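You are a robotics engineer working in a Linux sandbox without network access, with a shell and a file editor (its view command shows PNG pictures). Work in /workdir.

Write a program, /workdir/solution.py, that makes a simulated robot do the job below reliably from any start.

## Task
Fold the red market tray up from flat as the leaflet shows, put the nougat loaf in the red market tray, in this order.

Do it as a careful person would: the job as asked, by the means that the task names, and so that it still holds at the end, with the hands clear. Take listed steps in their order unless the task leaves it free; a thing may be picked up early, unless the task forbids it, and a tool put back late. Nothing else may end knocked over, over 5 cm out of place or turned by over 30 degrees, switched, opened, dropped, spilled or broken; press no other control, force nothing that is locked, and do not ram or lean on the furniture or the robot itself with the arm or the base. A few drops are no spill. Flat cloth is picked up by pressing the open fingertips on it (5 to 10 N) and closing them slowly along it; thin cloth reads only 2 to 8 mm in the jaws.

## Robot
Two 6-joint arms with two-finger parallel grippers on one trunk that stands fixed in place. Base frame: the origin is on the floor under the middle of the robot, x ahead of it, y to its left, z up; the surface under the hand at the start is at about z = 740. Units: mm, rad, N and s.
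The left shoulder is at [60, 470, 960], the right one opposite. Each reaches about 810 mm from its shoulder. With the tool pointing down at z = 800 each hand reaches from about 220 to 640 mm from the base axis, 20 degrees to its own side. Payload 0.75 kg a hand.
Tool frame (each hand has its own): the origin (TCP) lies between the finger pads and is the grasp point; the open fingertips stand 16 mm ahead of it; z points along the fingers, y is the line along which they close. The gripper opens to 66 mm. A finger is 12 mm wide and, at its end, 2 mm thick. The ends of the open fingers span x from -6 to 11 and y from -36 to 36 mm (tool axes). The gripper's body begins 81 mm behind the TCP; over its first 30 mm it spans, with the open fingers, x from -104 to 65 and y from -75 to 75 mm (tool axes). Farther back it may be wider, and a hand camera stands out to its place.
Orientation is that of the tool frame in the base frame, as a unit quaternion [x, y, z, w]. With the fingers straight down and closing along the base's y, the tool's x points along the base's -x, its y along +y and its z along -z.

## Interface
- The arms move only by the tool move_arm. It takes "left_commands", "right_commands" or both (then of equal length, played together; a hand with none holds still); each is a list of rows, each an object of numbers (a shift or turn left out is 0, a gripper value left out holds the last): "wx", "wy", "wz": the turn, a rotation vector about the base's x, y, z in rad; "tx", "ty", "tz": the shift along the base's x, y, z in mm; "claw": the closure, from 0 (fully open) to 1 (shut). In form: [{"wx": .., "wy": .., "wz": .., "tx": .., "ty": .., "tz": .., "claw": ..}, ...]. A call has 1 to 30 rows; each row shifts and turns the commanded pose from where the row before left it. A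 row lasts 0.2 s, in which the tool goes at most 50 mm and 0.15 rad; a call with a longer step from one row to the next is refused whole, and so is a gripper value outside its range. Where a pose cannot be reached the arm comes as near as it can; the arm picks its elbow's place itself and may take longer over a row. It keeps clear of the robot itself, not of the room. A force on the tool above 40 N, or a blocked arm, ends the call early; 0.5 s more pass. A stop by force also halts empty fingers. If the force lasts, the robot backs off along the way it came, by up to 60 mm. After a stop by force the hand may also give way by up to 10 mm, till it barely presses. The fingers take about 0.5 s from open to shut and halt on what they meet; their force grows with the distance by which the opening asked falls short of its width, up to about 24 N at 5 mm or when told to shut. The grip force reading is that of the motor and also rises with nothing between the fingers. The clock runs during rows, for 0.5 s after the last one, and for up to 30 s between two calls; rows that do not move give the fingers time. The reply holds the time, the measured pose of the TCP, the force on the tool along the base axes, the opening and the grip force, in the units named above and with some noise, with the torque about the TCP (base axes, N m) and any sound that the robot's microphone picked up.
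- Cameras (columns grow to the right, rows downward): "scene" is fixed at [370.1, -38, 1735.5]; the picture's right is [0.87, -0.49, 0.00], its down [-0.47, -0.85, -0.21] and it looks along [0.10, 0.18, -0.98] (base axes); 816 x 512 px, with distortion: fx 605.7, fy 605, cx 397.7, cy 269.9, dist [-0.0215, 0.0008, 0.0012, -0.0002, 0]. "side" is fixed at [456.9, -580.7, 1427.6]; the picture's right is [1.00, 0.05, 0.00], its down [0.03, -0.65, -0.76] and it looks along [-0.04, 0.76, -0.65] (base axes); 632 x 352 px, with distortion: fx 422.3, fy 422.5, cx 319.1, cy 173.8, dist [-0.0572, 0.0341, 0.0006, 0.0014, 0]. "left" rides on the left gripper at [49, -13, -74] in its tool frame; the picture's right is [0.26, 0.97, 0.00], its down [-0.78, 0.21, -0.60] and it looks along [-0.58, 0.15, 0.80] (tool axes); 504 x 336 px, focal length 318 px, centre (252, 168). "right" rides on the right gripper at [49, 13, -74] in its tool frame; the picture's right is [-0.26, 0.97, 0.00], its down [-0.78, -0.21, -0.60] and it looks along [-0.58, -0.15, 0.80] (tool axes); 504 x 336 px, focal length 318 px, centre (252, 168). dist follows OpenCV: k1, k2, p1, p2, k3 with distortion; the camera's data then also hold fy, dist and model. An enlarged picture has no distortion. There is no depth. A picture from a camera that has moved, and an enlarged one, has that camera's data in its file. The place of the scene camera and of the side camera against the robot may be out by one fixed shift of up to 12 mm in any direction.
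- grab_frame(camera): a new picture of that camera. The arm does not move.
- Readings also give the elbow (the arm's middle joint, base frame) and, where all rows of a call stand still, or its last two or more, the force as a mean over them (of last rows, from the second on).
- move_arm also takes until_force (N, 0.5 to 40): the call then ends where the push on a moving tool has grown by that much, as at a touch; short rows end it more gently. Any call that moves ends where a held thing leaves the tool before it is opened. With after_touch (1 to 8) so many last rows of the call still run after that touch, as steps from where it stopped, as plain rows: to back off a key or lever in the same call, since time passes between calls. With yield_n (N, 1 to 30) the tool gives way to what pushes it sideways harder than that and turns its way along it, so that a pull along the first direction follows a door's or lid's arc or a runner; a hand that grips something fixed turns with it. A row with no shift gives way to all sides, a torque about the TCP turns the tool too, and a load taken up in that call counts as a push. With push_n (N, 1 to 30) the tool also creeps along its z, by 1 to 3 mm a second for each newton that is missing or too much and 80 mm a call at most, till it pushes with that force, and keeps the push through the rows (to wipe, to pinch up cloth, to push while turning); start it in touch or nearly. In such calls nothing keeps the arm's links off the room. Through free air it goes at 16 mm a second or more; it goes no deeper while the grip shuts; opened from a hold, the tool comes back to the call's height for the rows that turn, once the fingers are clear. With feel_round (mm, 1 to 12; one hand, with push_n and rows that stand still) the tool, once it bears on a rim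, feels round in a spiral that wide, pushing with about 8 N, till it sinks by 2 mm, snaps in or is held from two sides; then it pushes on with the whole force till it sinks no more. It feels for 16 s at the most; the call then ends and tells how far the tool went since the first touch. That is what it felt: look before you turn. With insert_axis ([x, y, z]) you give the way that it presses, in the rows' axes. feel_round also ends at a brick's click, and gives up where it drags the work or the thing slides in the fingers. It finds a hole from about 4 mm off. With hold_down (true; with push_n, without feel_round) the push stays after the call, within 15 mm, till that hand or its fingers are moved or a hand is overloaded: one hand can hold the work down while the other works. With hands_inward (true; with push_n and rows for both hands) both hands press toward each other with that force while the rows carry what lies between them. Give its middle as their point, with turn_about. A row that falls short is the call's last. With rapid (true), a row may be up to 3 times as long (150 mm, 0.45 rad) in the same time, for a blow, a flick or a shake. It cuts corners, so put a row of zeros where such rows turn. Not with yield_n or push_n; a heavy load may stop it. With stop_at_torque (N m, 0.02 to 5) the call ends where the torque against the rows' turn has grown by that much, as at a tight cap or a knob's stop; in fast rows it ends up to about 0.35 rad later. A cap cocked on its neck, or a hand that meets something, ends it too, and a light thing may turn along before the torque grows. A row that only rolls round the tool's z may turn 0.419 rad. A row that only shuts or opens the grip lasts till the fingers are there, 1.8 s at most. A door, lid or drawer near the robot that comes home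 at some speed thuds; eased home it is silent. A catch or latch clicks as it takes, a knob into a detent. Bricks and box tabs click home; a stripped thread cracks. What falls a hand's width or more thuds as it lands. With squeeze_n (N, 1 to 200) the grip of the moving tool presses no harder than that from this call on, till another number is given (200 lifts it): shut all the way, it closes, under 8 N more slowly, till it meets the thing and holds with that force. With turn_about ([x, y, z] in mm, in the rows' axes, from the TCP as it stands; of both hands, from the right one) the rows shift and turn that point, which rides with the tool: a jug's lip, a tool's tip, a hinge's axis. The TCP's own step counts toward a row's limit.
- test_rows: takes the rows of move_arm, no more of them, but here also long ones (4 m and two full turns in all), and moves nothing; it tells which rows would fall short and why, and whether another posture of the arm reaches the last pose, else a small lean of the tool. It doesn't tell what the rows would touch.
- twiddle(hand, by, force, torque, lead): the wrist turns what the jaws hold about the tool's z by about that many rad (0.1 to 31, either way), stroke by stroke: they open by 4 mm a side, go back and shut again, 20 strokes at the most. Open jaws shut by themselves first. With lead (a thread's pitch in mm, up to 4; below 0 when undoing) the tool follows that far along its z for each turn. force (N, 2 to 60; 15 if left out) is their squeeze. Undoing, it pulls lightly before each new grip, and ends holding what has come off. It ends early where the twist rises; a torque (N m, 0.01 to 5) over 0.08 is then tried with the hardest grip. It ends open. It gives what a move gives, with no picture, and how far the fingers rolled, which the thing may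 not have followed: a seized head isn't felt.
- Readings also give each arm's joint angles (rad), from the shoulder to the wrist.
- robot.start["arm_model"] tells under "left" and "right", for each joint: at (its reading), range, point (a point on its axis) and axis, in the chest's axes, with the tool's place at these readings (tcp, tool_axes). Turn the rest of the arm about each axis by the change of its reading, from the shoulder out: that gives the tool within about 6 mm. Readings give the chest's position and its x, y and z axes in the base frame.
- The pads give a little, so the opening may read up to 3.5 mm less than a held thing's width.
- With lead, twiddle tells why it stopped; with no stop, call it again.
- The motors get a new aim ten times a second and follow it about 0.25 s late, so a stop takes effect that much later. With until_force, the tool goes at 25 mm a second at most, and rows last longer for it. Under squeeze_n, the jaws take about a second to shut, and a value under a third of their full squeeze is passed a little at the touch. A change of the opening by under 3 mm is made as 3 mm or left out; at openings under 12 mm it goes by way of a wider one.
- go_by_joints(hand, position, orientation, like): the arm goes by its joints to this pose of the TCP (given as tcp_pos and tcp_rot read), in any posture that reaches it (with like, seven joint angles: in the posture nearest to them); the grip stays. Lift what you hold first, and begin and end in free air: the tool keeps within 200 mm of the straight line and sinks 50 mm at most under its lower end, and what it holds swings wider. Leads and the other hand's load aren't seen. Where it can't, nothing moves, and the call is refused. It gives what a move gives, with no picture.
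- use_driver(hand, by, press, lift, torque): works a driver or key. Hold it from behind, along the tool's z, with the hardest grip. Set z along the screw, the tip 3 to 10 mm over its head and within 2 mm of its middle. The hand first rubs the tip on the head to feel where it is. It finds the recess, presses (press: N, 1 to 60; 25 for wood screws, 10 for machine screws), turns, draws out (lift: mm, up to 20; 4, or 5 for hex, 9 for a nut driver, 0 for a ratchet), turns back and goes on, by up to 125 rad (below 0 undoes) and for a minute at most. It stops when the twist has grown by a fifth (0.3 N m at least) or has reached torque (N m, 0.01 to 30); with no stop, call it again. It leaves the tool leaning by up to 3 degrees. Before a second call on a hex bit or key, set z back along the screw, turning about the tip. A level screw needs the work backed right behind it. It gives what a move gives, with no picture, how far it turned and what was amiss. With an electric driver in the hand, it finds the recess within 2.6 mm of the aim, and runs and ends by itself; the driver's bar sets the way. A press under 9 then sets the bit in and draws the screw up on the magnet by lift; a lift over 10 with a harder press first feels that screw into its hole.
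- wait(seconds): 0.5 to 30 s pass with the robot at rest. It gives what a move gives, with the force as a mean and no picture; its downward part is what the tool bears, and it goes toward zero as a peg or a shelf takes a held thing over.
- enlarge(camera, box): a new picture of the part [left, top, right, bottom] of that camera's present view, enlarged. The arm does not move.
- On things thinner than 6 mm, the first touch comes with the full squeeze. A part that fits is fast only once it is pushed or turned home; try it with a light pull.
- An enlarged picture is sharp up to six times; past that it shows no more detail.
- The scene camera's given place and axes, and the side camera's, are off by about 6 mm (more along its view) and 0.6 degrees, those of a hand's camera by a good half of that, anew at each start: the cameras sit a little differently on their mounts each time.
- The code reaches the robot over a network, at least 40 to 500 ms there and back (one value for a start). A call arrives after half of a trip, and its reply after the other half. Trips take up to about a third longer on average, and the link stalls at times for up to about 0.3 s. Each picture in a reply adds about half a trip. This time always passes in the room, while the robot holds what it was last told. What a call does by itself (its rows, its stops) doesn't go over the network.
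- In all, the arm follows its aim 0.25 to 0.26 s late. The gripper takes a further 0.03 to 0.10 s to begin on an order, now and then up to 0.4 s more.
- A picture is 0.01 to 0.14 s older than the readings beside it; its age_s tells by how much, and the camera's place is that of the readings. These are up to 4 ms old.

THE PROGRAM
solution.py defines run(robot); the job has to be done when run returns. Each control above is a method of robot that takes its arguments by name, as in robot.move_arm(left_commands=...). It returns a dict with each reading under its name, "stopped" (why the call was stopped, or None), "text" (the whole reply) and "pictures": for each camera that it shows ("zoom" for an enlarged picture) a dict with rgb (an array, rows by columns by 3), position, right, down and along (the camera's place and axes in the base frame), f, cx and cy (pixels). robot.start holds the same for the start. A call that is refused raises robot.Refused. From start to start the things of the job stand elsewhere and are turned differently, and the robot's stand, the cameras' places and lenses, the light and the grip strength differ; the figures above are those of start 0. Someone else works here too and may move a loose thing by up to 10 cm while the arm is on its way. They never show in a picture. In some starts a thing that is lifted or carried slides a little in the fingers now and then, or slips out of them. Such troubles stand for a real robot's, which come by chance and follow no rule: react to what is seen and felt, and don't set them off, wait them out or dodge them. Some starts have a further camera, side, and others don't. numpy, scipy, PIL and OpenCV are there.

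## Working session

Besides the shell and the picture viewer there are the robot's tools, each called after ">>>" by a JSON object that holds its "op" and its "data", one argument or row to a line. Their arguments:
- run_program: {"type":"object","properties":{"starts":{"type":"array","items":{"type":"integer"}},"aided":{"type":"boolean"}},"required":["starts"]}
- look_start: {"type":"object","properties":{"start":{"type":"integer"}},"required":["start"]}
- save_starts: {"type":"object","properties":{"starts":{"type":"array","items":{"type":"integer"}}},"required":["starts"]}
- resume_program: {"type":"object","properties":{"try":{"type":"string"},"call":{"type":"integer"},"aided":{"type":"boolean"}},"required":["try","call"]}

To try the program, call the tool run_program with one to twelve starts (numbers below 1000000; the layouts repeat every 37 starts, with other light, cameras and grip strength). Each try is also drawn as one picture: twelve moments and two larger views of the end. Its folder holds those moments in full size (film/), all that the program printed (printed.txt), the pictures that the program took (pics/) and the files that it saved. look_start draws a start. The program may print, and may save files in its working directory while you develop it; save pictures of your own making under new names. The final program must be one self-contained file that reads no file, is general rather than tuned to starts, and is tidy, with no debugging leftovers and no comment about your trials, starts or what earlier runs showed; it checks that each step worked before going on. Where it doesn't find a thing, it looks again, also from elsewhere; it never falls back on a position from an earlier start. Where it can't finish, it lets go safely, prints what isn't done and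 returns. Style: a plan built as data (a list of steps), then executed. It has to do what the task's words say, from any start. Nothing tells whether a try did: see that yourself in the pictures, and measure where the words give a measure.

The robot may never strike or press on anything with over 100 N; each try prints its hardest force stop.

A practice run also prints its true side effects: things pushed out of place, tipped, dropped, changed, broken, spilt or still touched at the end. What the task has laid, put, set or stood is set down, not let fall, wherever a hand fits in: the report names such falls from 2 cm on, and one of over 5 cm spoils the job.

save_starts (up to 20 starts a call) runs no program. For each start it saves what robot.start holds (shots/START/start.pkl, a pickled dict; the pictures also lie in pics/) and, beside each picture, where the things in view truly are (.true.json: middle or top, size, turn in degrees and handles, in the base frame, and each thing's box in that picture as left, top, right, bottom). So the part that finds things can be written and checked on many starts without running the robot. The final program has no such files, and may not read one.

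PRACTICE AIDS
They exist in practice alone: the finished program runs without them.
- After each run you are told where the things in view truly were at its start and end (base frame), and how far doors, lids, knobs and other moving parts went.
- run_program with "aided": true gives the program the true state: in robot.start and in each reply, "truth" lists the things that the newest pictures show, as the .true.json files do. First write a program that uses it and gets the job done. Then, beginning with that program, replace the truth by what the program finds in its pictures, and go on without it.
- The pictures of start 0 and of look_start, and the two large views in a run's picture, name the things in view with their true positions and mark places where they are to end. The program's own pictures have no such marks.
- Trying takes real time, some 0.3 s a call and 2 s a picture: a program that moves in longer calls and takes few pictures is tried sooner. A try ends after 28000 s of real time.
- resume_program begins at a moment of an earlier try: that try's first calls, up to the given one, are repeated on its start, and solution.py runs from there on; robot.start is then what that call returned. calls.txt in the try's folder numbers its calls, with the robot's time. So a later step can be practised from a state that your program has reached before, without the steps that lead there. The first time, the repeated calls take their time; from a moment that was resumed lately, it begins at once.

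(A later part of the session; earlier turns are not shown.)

```bash
cd /workdir && ls && wc -l src/* && cat src/a_core.py
```

```text
dev
pics
runs
shots
solution.py
src
start0
  360 src/a_core.py
  286 src/b_vision.py
  119 src/c_room.py
  184 src/d_plans.py
  477 src/e_job.py
   30 src/f_plan.py
 1456 total
"""Fold the red market tray up from flat and put the nougat loaf into it.

Lengths are in mm, forces in N and angles in degrees (joint angles in rad).
A pose is a 4 x 4 matrix.
"""
import math
from collections import namedtuple
from itertools import product

import cv2
import numpy as np
from scipy.ndimage import map_coordinates, maximum_filter
from scipy.optimize import least_squares
from scipy.spatial.transform import Rotation

TABLE = 740.0
HANDS = ("left", "right")


class Failed(Exception):
    """A step could not be done."""


class Missed(Exception):
    """A grip came to nothing; the step may be tried again."""


# ---------------------------------------------------------------- poses

def vec(*values):
    return np.array(values, float)


def sin(degrees):
    return math.sin(math.radians(degrees))


def cos(degrees):
    return math.cos(math.radians(degrees))


def shift(x=0.0, y=0.0, z=0.0):
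    pose = np.eye(4)
    pose[:3, 3] = x, y, z
    return pose


def turn(rotvec):
    pose = np.eye(4)
    pose[:3, :3] = cv2.Rodrigues(np.array(rotvec, float))[0]
    return pose


def rot_x(degrees):
    return turn([np.radians(degrees), 0, 0])


def rot_y(degrees):
    return turn([0, np.radians(degrees), 0])


def rot_z(degrees):
    return turn([0, 0, np.radians(degrees)])


def inverse(pose):
    return np.linalg.inv(pose)


def spun(radians, axis):
    """Rotation matrices about a coordinate axis, for an array of angles."""
    i, j = (axis + 1) % 3, (axis + 2) % 3
    matrices = np.zeros(np.shape(radians) + (3, 3))
    matrices[..., axis, axis] = 1
    matrices[..., i, i] = matrices[..., j, j] = np.cos(radians)
    matrices[..., j, i], matrices[..., i, j] = np.sin(radians), -np.sin(radians)
    return matrices


def on_table(places):
    """The poses of things that stand at these places (x, y, yaw)."""
    places = np.asarray(places, float)
    poses = np.zeros(places.shape[:-1] + (4, 4)) + shift(0, 0, TABLE)
    poses[..., :3, :3], poses[..., :2, 3] = spun(np.radians(places[..., 2]), 2), places[..., :2]
    return poses


def grid(*axes):
    return np.stack(np.meshgrid(*axes, indexing="ij"), axis=-1)


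def carry(pose, points):
    """Points moved by one pose, or the same list of points by each of many."""
    origin = pose[:3, 3] if pose.ndim == 2 else pose[..., None, :3, 3]
    return np.asarray(points, float) @ np.swapaxes(pose[..., :3, :3], -1, -2) + origin


def difference(to, start):
    """Shift and rotation vector, in base axes, that lead from one pose to another."""
    rotvec = Rotation.from_matrix(to[:3, :3] @ start[:3, :3].T).as_rotvec()
    return np.r_[to[:3, 3] - start[:3, 3], rotvec]


def displaced(pose, step):
    """The pose after a shift and a turn about its own origin, both in base axes."""
    moved = turn(step[3:]) @ pose
    moved[:3, 3] = pose[:3, 3] + step[:3]
    return moved


def wrap(degrees, period=360):
    return (degrees + period / 2) % period - period / 2


DOWN = np.diag([-1.0, 1.0, -1.0, 1.0])      # fingers straight down, closing along y
FLIPS = (DOWN, rot_z(180) @ DOWN)           # the two ways round that the jaws can stand
TIP = vec(0, 0, 16)                         # between the fingertips, in the tool frame
WRIST = vec(0, 0, -200)                     # where the wrist's axes meet
OPEN = 66.0
# Corners of the gripper's body in the tool frame: its rail and the cameras on either side.
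BODY = np.array([(x, side * y, z) for x, y in ((15, 75), (-15, 75), (65, 22), (-104, 25))
                 for side in (1, -1) for z in (-81, -115)], float)
FINGERS = vec((0, 38, 16), (0, -38, 16))    # the outer sides of the open fingertips
ALOFT = 95.0                                # the height over the table at which the hands travel
GIVE = vec(40, 40, 8, 0.12, 0.12, 0.12)     # the most that a command may lead the tool by


# ---------------------------------------------------------------- arms

# A waypoint: the pose of the working point of the tool, the force that it is to exert
# there (base axes) and the opening of the jaws.
Way = namedtuple("Way", "pose force opening", defaults=(None, None))


class Arm:
    """Kinematics of one arm, with the give and the friction of its joints."""

    JOINTS = [0, 1, 3, 4, 5, 6]
    UPPER_ARM, FOREARM, CROOK = 305.84, 300.0, 0.1958           # the upper arm is crooked by that many rad
    STIFFNESS = vec(43, 265, 227, 10.4, 37, 10.4)               # N m / rad
    DEAD_BAND = vec(1.9, 12.4, 6.8, 3.8, 2.9, 3.2) / 1000       # rad

    def __init__(self, name, start):
        model = start["arm_model"][name]
        chest = np.round(start["chest position"])
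        self.name = name
        self.side = 1 if name == "left" else -1
        self.home = np.array(model["at"])[self.JOINTS]
        self.limits = np.array(model["range"])[self.JOINTS]
        self.points = np.array(model["point"])[self.JOINTS] + chest
        self.axes = np.array(model["axis"], float)[self.JOINTS]
        self.axes /= np.linalg.norm(self.axes, axis=1)[:, None]
        self.home_tool = shift(*(model["tcp"] + chest)) @ turn(
            Rotation.from_matrix(np.transpose(model["tool_axes"])).as_rotvec())
        self.zero = np.zeros(6)         # what the joint readings are off by
        self.slack = np.zeros(6)        # the side of its dead band that each joint is on
        self.read(start)
        self.mount = inverse(self.reading) @ camera_pose(start["pictures"][name])
        self.command = shift(*self.reading[:3, 3] + vec(0, 0, 7)) @ DOWN
        self.aim = self.tool

    def read(self, reply):
        rotvec = Rotation.from_quat(reply[self.name + "_tcp_rot"]).as_rotvec()
        self.reading = shift(*reply[self.name + "_tcp_pos"]) @ turn(rotvec)
        self.angles = self.solve(self.reading, np.array(reply[self.name + "_joint angles"])[self.JOINTS])
        self.force = np.array(reply[self.name + "_ft_force"])
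        self.moment = np.array(reply[self.name + "_moment"])
        self.opening = reply[self.name + "_grip_width"]

    @property
    def tool(self):
        """Where the tool truly is."""
        return self.forward(self.angles + self.zero)[0]

    @property
    def tips(self):
        return self.tool @ shift(*TIP)

    def forward(self, angles):
        """The tool's pose, and a point on and the direction of each joint's axis."""
        pose, points, axes = np.eye(4), [], []
        for point, axis, angle in zip(self.points, self.axes, angles - self.home):
            points.append(carry(pose, point))
            axes.append(pose[:3, :3] @ axis)
            pose = pose @ shift(*point) @ turn(axis * angle) @ shift(*-point)
        return pose @ self.home_tool, np.array(points), np.array(axes)

    def solve(self, pose, angles):
        for _ in range(40):
            tool, points, axes = self.forward(angles)
            error = difference(pose, tool)
            if np.abs(error[:3]).max() < 0.01 and np.abs(error[3:]).max() < 5e-5:
                break
            jacobian = np.c_[np.cross(axes, tool[:3, 3] - points), axes].T
            step = np.linalg.lstsq(jacobian, error, rcond=None)[0]
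            angles = angles + step * min(1, 0.3 / np.abs(step).max())
        return angles

    def stretch(self, tools):
        """From the shoulder to the wrist, for one pose of the tool or many."""
        return tools[..., :3, :3] @ WRIST + tools[..., :3, 3] - self.points[1]

    def posture(self, tools):
        """The joint angles for poses of the tool, with the elbow up and the wrist bent forward."""
        x, y, z = np.moveaxis(self.stretch(tools), -1, 0)
        bearing, slope = np.arctan2(y, x), np.arctan2(np.hypot(x, y), z)
        reach = np.sqrt(x * x + y * y + z * z)
        upper, fore = (slope + sign * np.arccos(np.clip((a * a + reach ** 2 - b * b) / (2 * a * reach), -1, 1))
                       for sign, a, b in ((-1, self.UPPER_ARM, self.FOREARM), (1, self.FOREARM, self.UPPER_ARM)))
        hand = spun(-fore, 1) @ spun(-bearing, 2) @ tools[..., :3, :3]
        return np.stack([-self.side * bearing, upper - self.CROOK, fore - upper + self.CROOK,
                         -self.side * np.arctan2(hand[..., 1, 2], hand[..., 0, 2]),
                         np.arccos(np.clip(hand[..., 2, 2], -1, 1)),
                         -self.side * np.arctan2(hand[..., 2, 1], -hand[..., 2, 0])], -1)

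    def strain(self, poses, room):
        """How awkward it is to take the fingertips through a row of poses, or each of many rows: up to 1 will do."""
        tools = np.array(poses) @ shift(*-TIP)
        reach = np.linalg.norm(self.stretch(tools), axis=-1)
        roll, bend, spin = np.moveaxis(self.posture(tools)[..., 3:], -1, 0)
        body, fingers = carry(tools, BODY), carry(tools, FINGERS)
        return np.max([(reach - 480) / 85, (360 - reach) / 120, (1 - bend) / 0.65, (bend - 1.6) / 0.5,
                       np.abs(roll) - 1, (np.abs(np.unwrap(spin)) - 1.8) / 1.1,
                       (55 - room.clearance(body).min(axis=-1)) / 40, (40 - room.clearance(fingers).min(axis=-1)) / 40,
                       (TABLE + 40 - body[..., 2].min(axis=-1)) / 32], axis=(0, -1))

    def command_for(self, angles, force, point):
        """The pose to command so that the joints rest at these angles and exert the force."""
        tool, points, axes = self.forward(angles)
        loads = [((points[2] + points[4]) / 2, vec(0, 0, 10.0), 3),
                 (points[4] + 0.45 * (tool[:3, 3] - points[4]), vec(0, 0, 1.57), 6)]
        if force is not None:
            loads.append((carry(tool, point), force, 6))
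        torque = np.zeros(6)
        for place, load, n in loads:
            torque[:n] += np.sum(np.cross(place - points[:n], load) * axes[:n], axis=1) / 1000
        aim = angles - self.zero + self.DEAD_BAND * self.slack + torque / self.STIFFNESS
        return self.forward(aim)[0]

    def plan(self, ways, point, step):
        """Commanded poses and openings, row by row, that take the working point along the ways."""
        angles = self.solve(self.aim, self.angles + self.zero)
        here, rows = self.aim @ shift(*point), []
        for way in ways:
            whole = difference(way.pose, here)
            count = int(np.ceil(max(np.linalg.norm(whole[:3]) / step, np.linalg.norm(whole[3:]) / 0.11, 1)))
            for i in range(1, count + 1):
                self.aim = displaced(here, whole * i / count) @ shift(*-point)
                before, angles = angles, self.solve(self.aim, angles)
                self.slack = np.clip(self.slack + (angles - before) / 0.001, -1, 1)
                if way.force is not None and way.force[2] < 0:
                    self.slack[1] = 1
                rows.append((self.command_for(angles, way.force, point), way.opening))
            here = way.pose
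        return rows

    def row(self, command, opening):
        step = difference(command, self.command)
        step[:3] *= min(1, 49 / (np.linalg.norm(step[:3]) + 1e-9))
        step[3:] *= min(1, 0.149 / (np.linalg.norm(step[3:]) + 1e-9))
        self.command = displaced(self.command, step)
        row = dict(zip(("tx", "ty", "tz", "wx", "wy", "wz"), map(float, step)))
        if opening is not None:
            row["claw"] = float(np.clip(1 - opening / OPEN, 0, 1))
        return row


class Rig:
    """Both arms and the cameras."""

    def __init__(self, robot):
        self.robot = robot
        self.arms = {name: Arm(name, robot.start) for name in HANDS}
        self.left, self.right = self.arms.values()
        self.room = Room()
        self.scene_error = np.zeros(6)
        self.reply = robot.start

    def take(self, reply):
        self.reply = reply
        if "left_tcp_pos" in reply:
            for arm in self.arms.values():
                arm.read(reply)
        return reply

    def move(self, paths, point=TIP, step=30, rest=0, free=False, **options):
        """Lead the arms along their ways. A free move touches nothing, so it shows what the command is off by."""
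        rows = {}
        for arm, ways in paths.items():
            if free:
                arm.aim = arm.tool
            rows[arm] = arm.plan(ways, np.asarray(point, float), step)
        count = max(map(len, rows.values())) + rest + free
        for first in range(0, count, 30):
            commands = {arm.name + "_commands": [arm.row(*planned[min(i, len(planned) - 1)])
                                                 for i in range(first, min(count, first + 30))]
                        for arm, planned in rows.items()}
            if self.take(self.robot.move_arm(**commands, **options))["stopped"]:
                for arm in paths:
                    arm.command, arm.aim = arm.reading, arm.tool
                return False
        if free:
            for arm in paths:
                miss = difference(arm.tool, arm.aim)
                far = np.linalg.norm(miss[:3]) > 8 or np.linalg.norm(miss[3:]) > 0.04
                arm.command = displaced(arm.command, miss * (1 if far else 0.7))
        return True

    def wait(self, seconds):
        self.take(self.robot.wait(seconds=seconds))

    def follow(self, arm, ways, within=3.0):
        """Lead the fingertips along ways that meet resistance, making up for the arm's give."""
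        bias = np.zeros(6)
        for way in ways:
            for _ in range(3):
                if self.move({arm: [way._replace(pose=displaced(way.pose, bias))]}, step=15):
                    miss = difference(way.pose, arm.tips)
                    bias = np.clip(bias + 0.6 * miss, -GIVE, GIVE)
                    if np.linalg.norm(miss[:3]) < within:
                        break

    def travel(self, goals, opening=None, **options):
        """Take the fingertips to these poses joint by joint, high over everything on the table."""
        paths = {}
        for arm, goal in goals.items():
            start, end = arm.angles + arm.zero, arm.posture(goal @ shift(*-TIP))
            count = int(np.abs(end - start) @ vec(7, 7, 6, 5, 5, 5)) + 2
            between = [arm.forward(angles)[0] @ shift(*TIP) for angles in np.linspace(start, end, count)[1:-1]]
            poses = [self.aloft(pose) for pose in (arm.tips, *between, goal)] + [goal]
            paths[arm] = [Way(poses[0])] + [Way(pose, opening=opening) for pose in poses[1:]]
        return self.move(paths, step=40, free=True, **options)

    def aloft(self, pose):
        """The pose of the fingertips, raised till the hand is clear of everything."""
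        for rise in np.arange(0, 200, 10) + max(0, TABLE + ALOFT - pose[2, 3]):
            raised = shift(0, 0, rise) @ pose
            body = carry(raised, BODY - TIP)
            if self.room.clearance(body).min() > 25 and body[:, 2].min() > TABLE + ALOFT:
                break
        return raised

    def hand_view(self, arm):
        picture = self.take(self.robot.grab_frame(camera=arm.name))["pictures"][arm.name]
        return View(picture, arm.tool @ arm.mount)

    def scene_view(self, centre=None, radius=None):
        """The whole scene without distortion, or the part of it round a place."""
        camera = self.robot.start["pictures"]["scene"]
        height, width = camera["rgb"].shape[:2]
        box = [0, 0, width, height]
        if centre is not None:
            x, y, z = carry(inverse(camera_pose(camera)), centre)
            half = min(radius * camera["f"] / z, height / 2) * vec(width / height, 1)
            middle = np.clip(vec(camera["cx"], camera["cy"]) + camera["f"] * vec(x, y) / z,
                             half, vec(width, height) - half)
            box = [int(v) for v in (*(middle - half), *(middle + half))]
        picture = self.take(self.robot.enlarge(camera="scene", box=box))["pictures"]["zoom"]
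        return View(picture, displaced(camera_pose(picture), self.scene_error))
```

```bash
cd /workdir && cat src/d_plans.py
```

```text
# ---------------------------------------------------------------- ways to move the hands

# One way to do a thing: what the skill needs to know, the telling poses of the fingertips and
# states of the tray by which it is rated, and what counts against it beyond these.
Option = namedtuple("Option", "choice poses trays handicap", defaults=((), 0.0))
Bite = namedtuple("Bite", "opening entry touch shut out")

RUN_UP = 40.0           # the fingers go straight in from this far back
WALL_LIMIT = 131.0      # as far as the creases round the floor go
DROOP = 20.0            # the slope at which a flat end is gripped while the tray is lifted
EAR_TUCK = 148.0        # from where an ear springs back to square


def springs_back_to(angle):
    """Where a crease comes to rest after it has been folded to an angle."""
    return 0.66 * (angle - 14)


def run_up(pose):
    return pose @ shift(0, 0, -RUN_UP)


def on_panel(crease, angle, out, pitch, flip):
    """Fingertips so far out from a crease, with the jaws parallel to its panel folded to the angle."""
    return crease @ rot_x(90 - angle) @ shift(0, 0, out) @ rot_y(pitch) @ flip


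def bite_of(crease, rest, angle, pitch, flip, least=8):
    """How to grip a flap that rests at one angle with jaws that stand at a steeper one.

    The lower finger goes in clear of the flap's edge, moves up to it and stays there while the
    jaws shut; the fingertips then hold the flap so far out from its crease."""
    gap, slope = HEIGHT * sin(angle - rest), np.tan(np.radians(angle - rest))
    lowest = 1 + 8 * sin(abs(pitch))

    def out_for(lower_finger):
        return max((lowest - lower_finger * cos(angle)) / sin(angle), least + lowest)

    def tips(lower_finger, opening):
        return (crease @ rot_x(90 - angle) @ shift(0, lower_finger + opening / 2, out_for(lower_finger))
                @ rot_y(pitch) @ flip)

    depth = HEIGHT * cos(angle - rest) - out_for(-gap)
    opening = depth * slope + 22
    return Bite(opening, tips(-gap - 10, opening), tips(-gap - 1, opening), tips(-gap - 1, depth * slope + 4),
                HEIGHT - depth / cos(angle - rest) + 1)


def edged(tray, across, turned=0.0):
    """The tray, turned and moved along its own y."""
    return tray.moved([*carry(tray.pose @ rot_z(turned), vec(0, across, 0))[:2], tray.place[2] + turned])


def pinch_options(tray, ear):
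    """One fingertip on the card beside the ear's crease, the other at the ear's edge."""
    level = tray.crease(ear, 68 * ear[2]) @ shift(0, OPEN / 2 - 53, -1)
    for flip in FLIPS:
        yield Option((level, flip), [level @ flip, level @ rot_x(-45) @ flip], [tray])


def lift_options(tray, ear):
    """Grip an ear that stands up a little, turn the blank by it if that helps, and raise its wall."""
    _, end, side = ear
    angle, shares = np.clip(tray[ear] + 26, 50, 75), np.r_[0, np.linspace(0, 1, 13), 0.8, 0.58]
    for turned, away in product((0, -35, 35), (0, 45)):
        trays = [edged(tray, away * side * share * (i < 14), turned * (i > 0)).folded({("wall", side): 64 * share})
                 for i, share in enumerate(shares)]
        creases = [state.crease(ear, 70 * side) for state in trays]
        for flip, pitch in product(FLIPS, side * end * vec(5, 15, 25, 35)):
            bite = bite_of(creases[0], tray[ear], angle, pitch, flip)
            path = [on_panel(crease, angle - 5 * share, bite.out, pitch, flip) for crease, share in zip(creases, shares)]
            yield Option((bite, path, trays[-1].place), [run_up(bite.entry), bite.entry, *path[1:14:4]],
                         [tray, trays[1], trays[13]], abs(turned) / 250 + away / 900)


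def bend_options(tray, wall):
    """Grip a long wall that stands up a little and fold it as far as it goes."""
    rest = tray[wall]
    angle = max(rest, np.clip(rest + 27, 55, 75))
    angles = np.r_[np.linspace(angle, WALL_LIMIT, 12), springs_back_to(WALL_LIMIT) + 5]
    facing = tray["wall", -wall[1]] > 45        # the gripper's rail then has to pass over the other wall
    for away, along in product((0, 45), (0, 55, -55)):
        trays = [edged(tray, away * wall[1] * min(1, i / 9)).folded({wall: a}) for i, a in enumerate(angles)]
        creases = [state.crease(wall, along) for state in trays]
        for flip, pitch in product(FLIPS, (0, 10, -10) if facing else (0, 25, -25)):
            bite = bite_of(creases[0], rest, angle, pitch, flip, 24 if facing or rest > 45 else 14)
            path = [on_panel(crease, a, bite.out, pitch, flip) for crease, a in zip(creases, angles)]
            yield Option((bite, path, trays[-1].place), [run_up(bite.entry), bite.entry, path[5], path[8], path[11]],
                         [tray, trays[-1]], away / 900 + abs(along) / 1000 + facing * abs(pitch) / 100)


def hold_options(tray, end):
    """Grip the near wall, leaning away from the end that is worked on."""
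    wall = "wall", 1
    crease = tray.crease(wall, -45 * end)
    for pitch in (25, 35):
        grips = [on_panel(crease, angle, 22, pitch * end, FLIPS[end < 0]) for angle in (max(tray[wall], 84), 91)]
        yield Option(grips, [run_up(grips[0]), *grips], [tray])


def tuck_options(tray, ear):
    """Grip an ear of a standing wall from above and turn it in."""
    _, end, side = ear
    wall = "wall", side
    states = [(tray[wall], tray[ear]), *((86, a) for a in np.linspace(tray[ear], EAR_TUCK, 18)),
              (82, springs_back_to(EAR_TUCK) + 4)]
    creases = [tray.folded({wall: angle}).crease(ear, 70 * side) for angle, _ in states]
    for flip in FLIPS:
        path = [on_panel(crease, angle, 33, 90 * side * end, flip) for crease, (_, angle) in zip(creases, states)]
        yield Option(path, [run_up(path[0]), *path[::3]], [tray])


def behind(crease, angle, out, slope, opening, flip):
    """One fingertip on the back of a panel that is folded to the angle; the fingers stand at that slope."""
    return Way(crease @ rot_x(90 - angle) @ shift(0, -1, out) @ rot_x(angle - slope) @ shift(0, opening / 2, 0) @ flip,
               opening=opening)


def crease_options(tray, end):
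    """Scoop an end up, clamp the inner wall and the narrow top as one, fold them up and then push them right over."""
    outer, top, inner = ((name, end) for name in ("outer", "top", "inner"))
    flat = tray.folded({outer: 0, top: 0, inner: 0})
    for flip in FLIPS:
        scoop = [behind(flat.crease(outer), angle, out, 48, opening, flip)
                 for angle, out, opening in ((1.5, 85, 32), (47, 78, 32), (47, 70, 16), (47, HEIGHT - 1, 16))]
        fold = [on_panel(flat.folded({outer: raised}).crease(top), folded, -1, 0, flip)
                for raised, folded in ((47, 0), (42, 15), (35, 35), (20, 70), (10, 90), (7, 65))]
        push = [behind(flat.crease(top), angle, out, slope, 22, flip)
                for angle, out, slope in ((55, 12, 70), (58, 38, 65), (85, 35, 80), (110, 31, 95), (130, 27, 105),
                                          (145, 24, 110), (156, 22, 110), (125, 28, 100), (88, 36, 88))]
        yield Option((scoop, fold, push), [run_up(scoop[0].pose), scoop[0].pose, *fold[:5:2], push[6].pose], [tray])


def roll_options(tray, end):
    """Push the outer wall up with one finger, then roll the inner wall over and down with the other."""
    outer, inner = ("outer", end), ("inner", end)
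    upright = tray.folded({outer: 90, ("top", end): 90})
    for flip in FLIPS:
        ways = [behind(tray.crease(outer), angle, 38, 45, OPEN, flip)
                for angle in (np.clip(tray[outer] - 14, 3, 25), 40, 60, 70, 80, 90)]
        for angle, slope in zip((69, 95, 115, 135, 155, 170, 180), (45, 55, 65, 76, 85, 90, 90)):
            touch = upright.crease(inner) @ rot_x(180 - angle) @ shift(0, -1, 26)
            opening = (carry(inverse(tray.crease(outer)), touch[:3, 3])[1] + 1.5) / sin(slope)
            ways.append(Way(touch @ rot_x(angle + 90 - slope) @ shift(0, -opening / 2, 0) @ flip, opening=opening))
        yield Option(ways, [run_up(ways[0].pose), *(way.pose for way in ways[::3])], [tray])


def square_options(tray, wall):
    """Grip a long wall of the closed tray and set it upright."""
    for flip, pitch in product(FLIPS, (0, 25, -25)):
        poses = [on_panel(tray.crease(wall), angle, 22, pitch, flip) for angle in (tray[wall], 93)]
        yield Option(poses, [run_up(poses[0]), *poses])


def route_to(start, goal):
    """Closely spaced places on the straight way from one place to another."""
    change = np.subtract(goal, start)
    return np.linspace(start, goal, int(max(np.linalg.norm(change[:2]) / 15, abs(change[2]) / 6)) + 2)


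def along_route(grips, route):
    """Options for taking a thing along a route by one of these grips, which are given in its frame."""
    for grip in grips:
        path = on_table(route) @ grip
        yield Option(path, [run_up(path[0]), *path[::len(path) // 5 + 1], path[-1]])


def floor_grips():
    """Open fingertips on the middle of the tray's floor."""
    return [shift(0, 0, 1 + 7 * sin(lean)) @ rot_z(heading) @ rot_y(-lean) @ DOWN
            for lean in (0, 15, 28) for heading in range(0, 360, 30)]


def wall_grips(tray):
    """Jaws on a long wall that stands up."""
    return [inverse(tray.pose) @ on_panel(tray.crease(wall), tray[wall], 22, pitch, flip)
            for wall in WALLS if tray[wall] > 60 for pitch in (0, 22, -22) for flip in FLIPS]


def loaf_grips():
    """Jaws on the long sides of the loaf, at its middle."""
    return [shift(0, 0, 13) @ rot_y(pitch) @ flip for pitch in (0, 15, -15, 28, -28, 38, -38) for flip in FLIPS]
```

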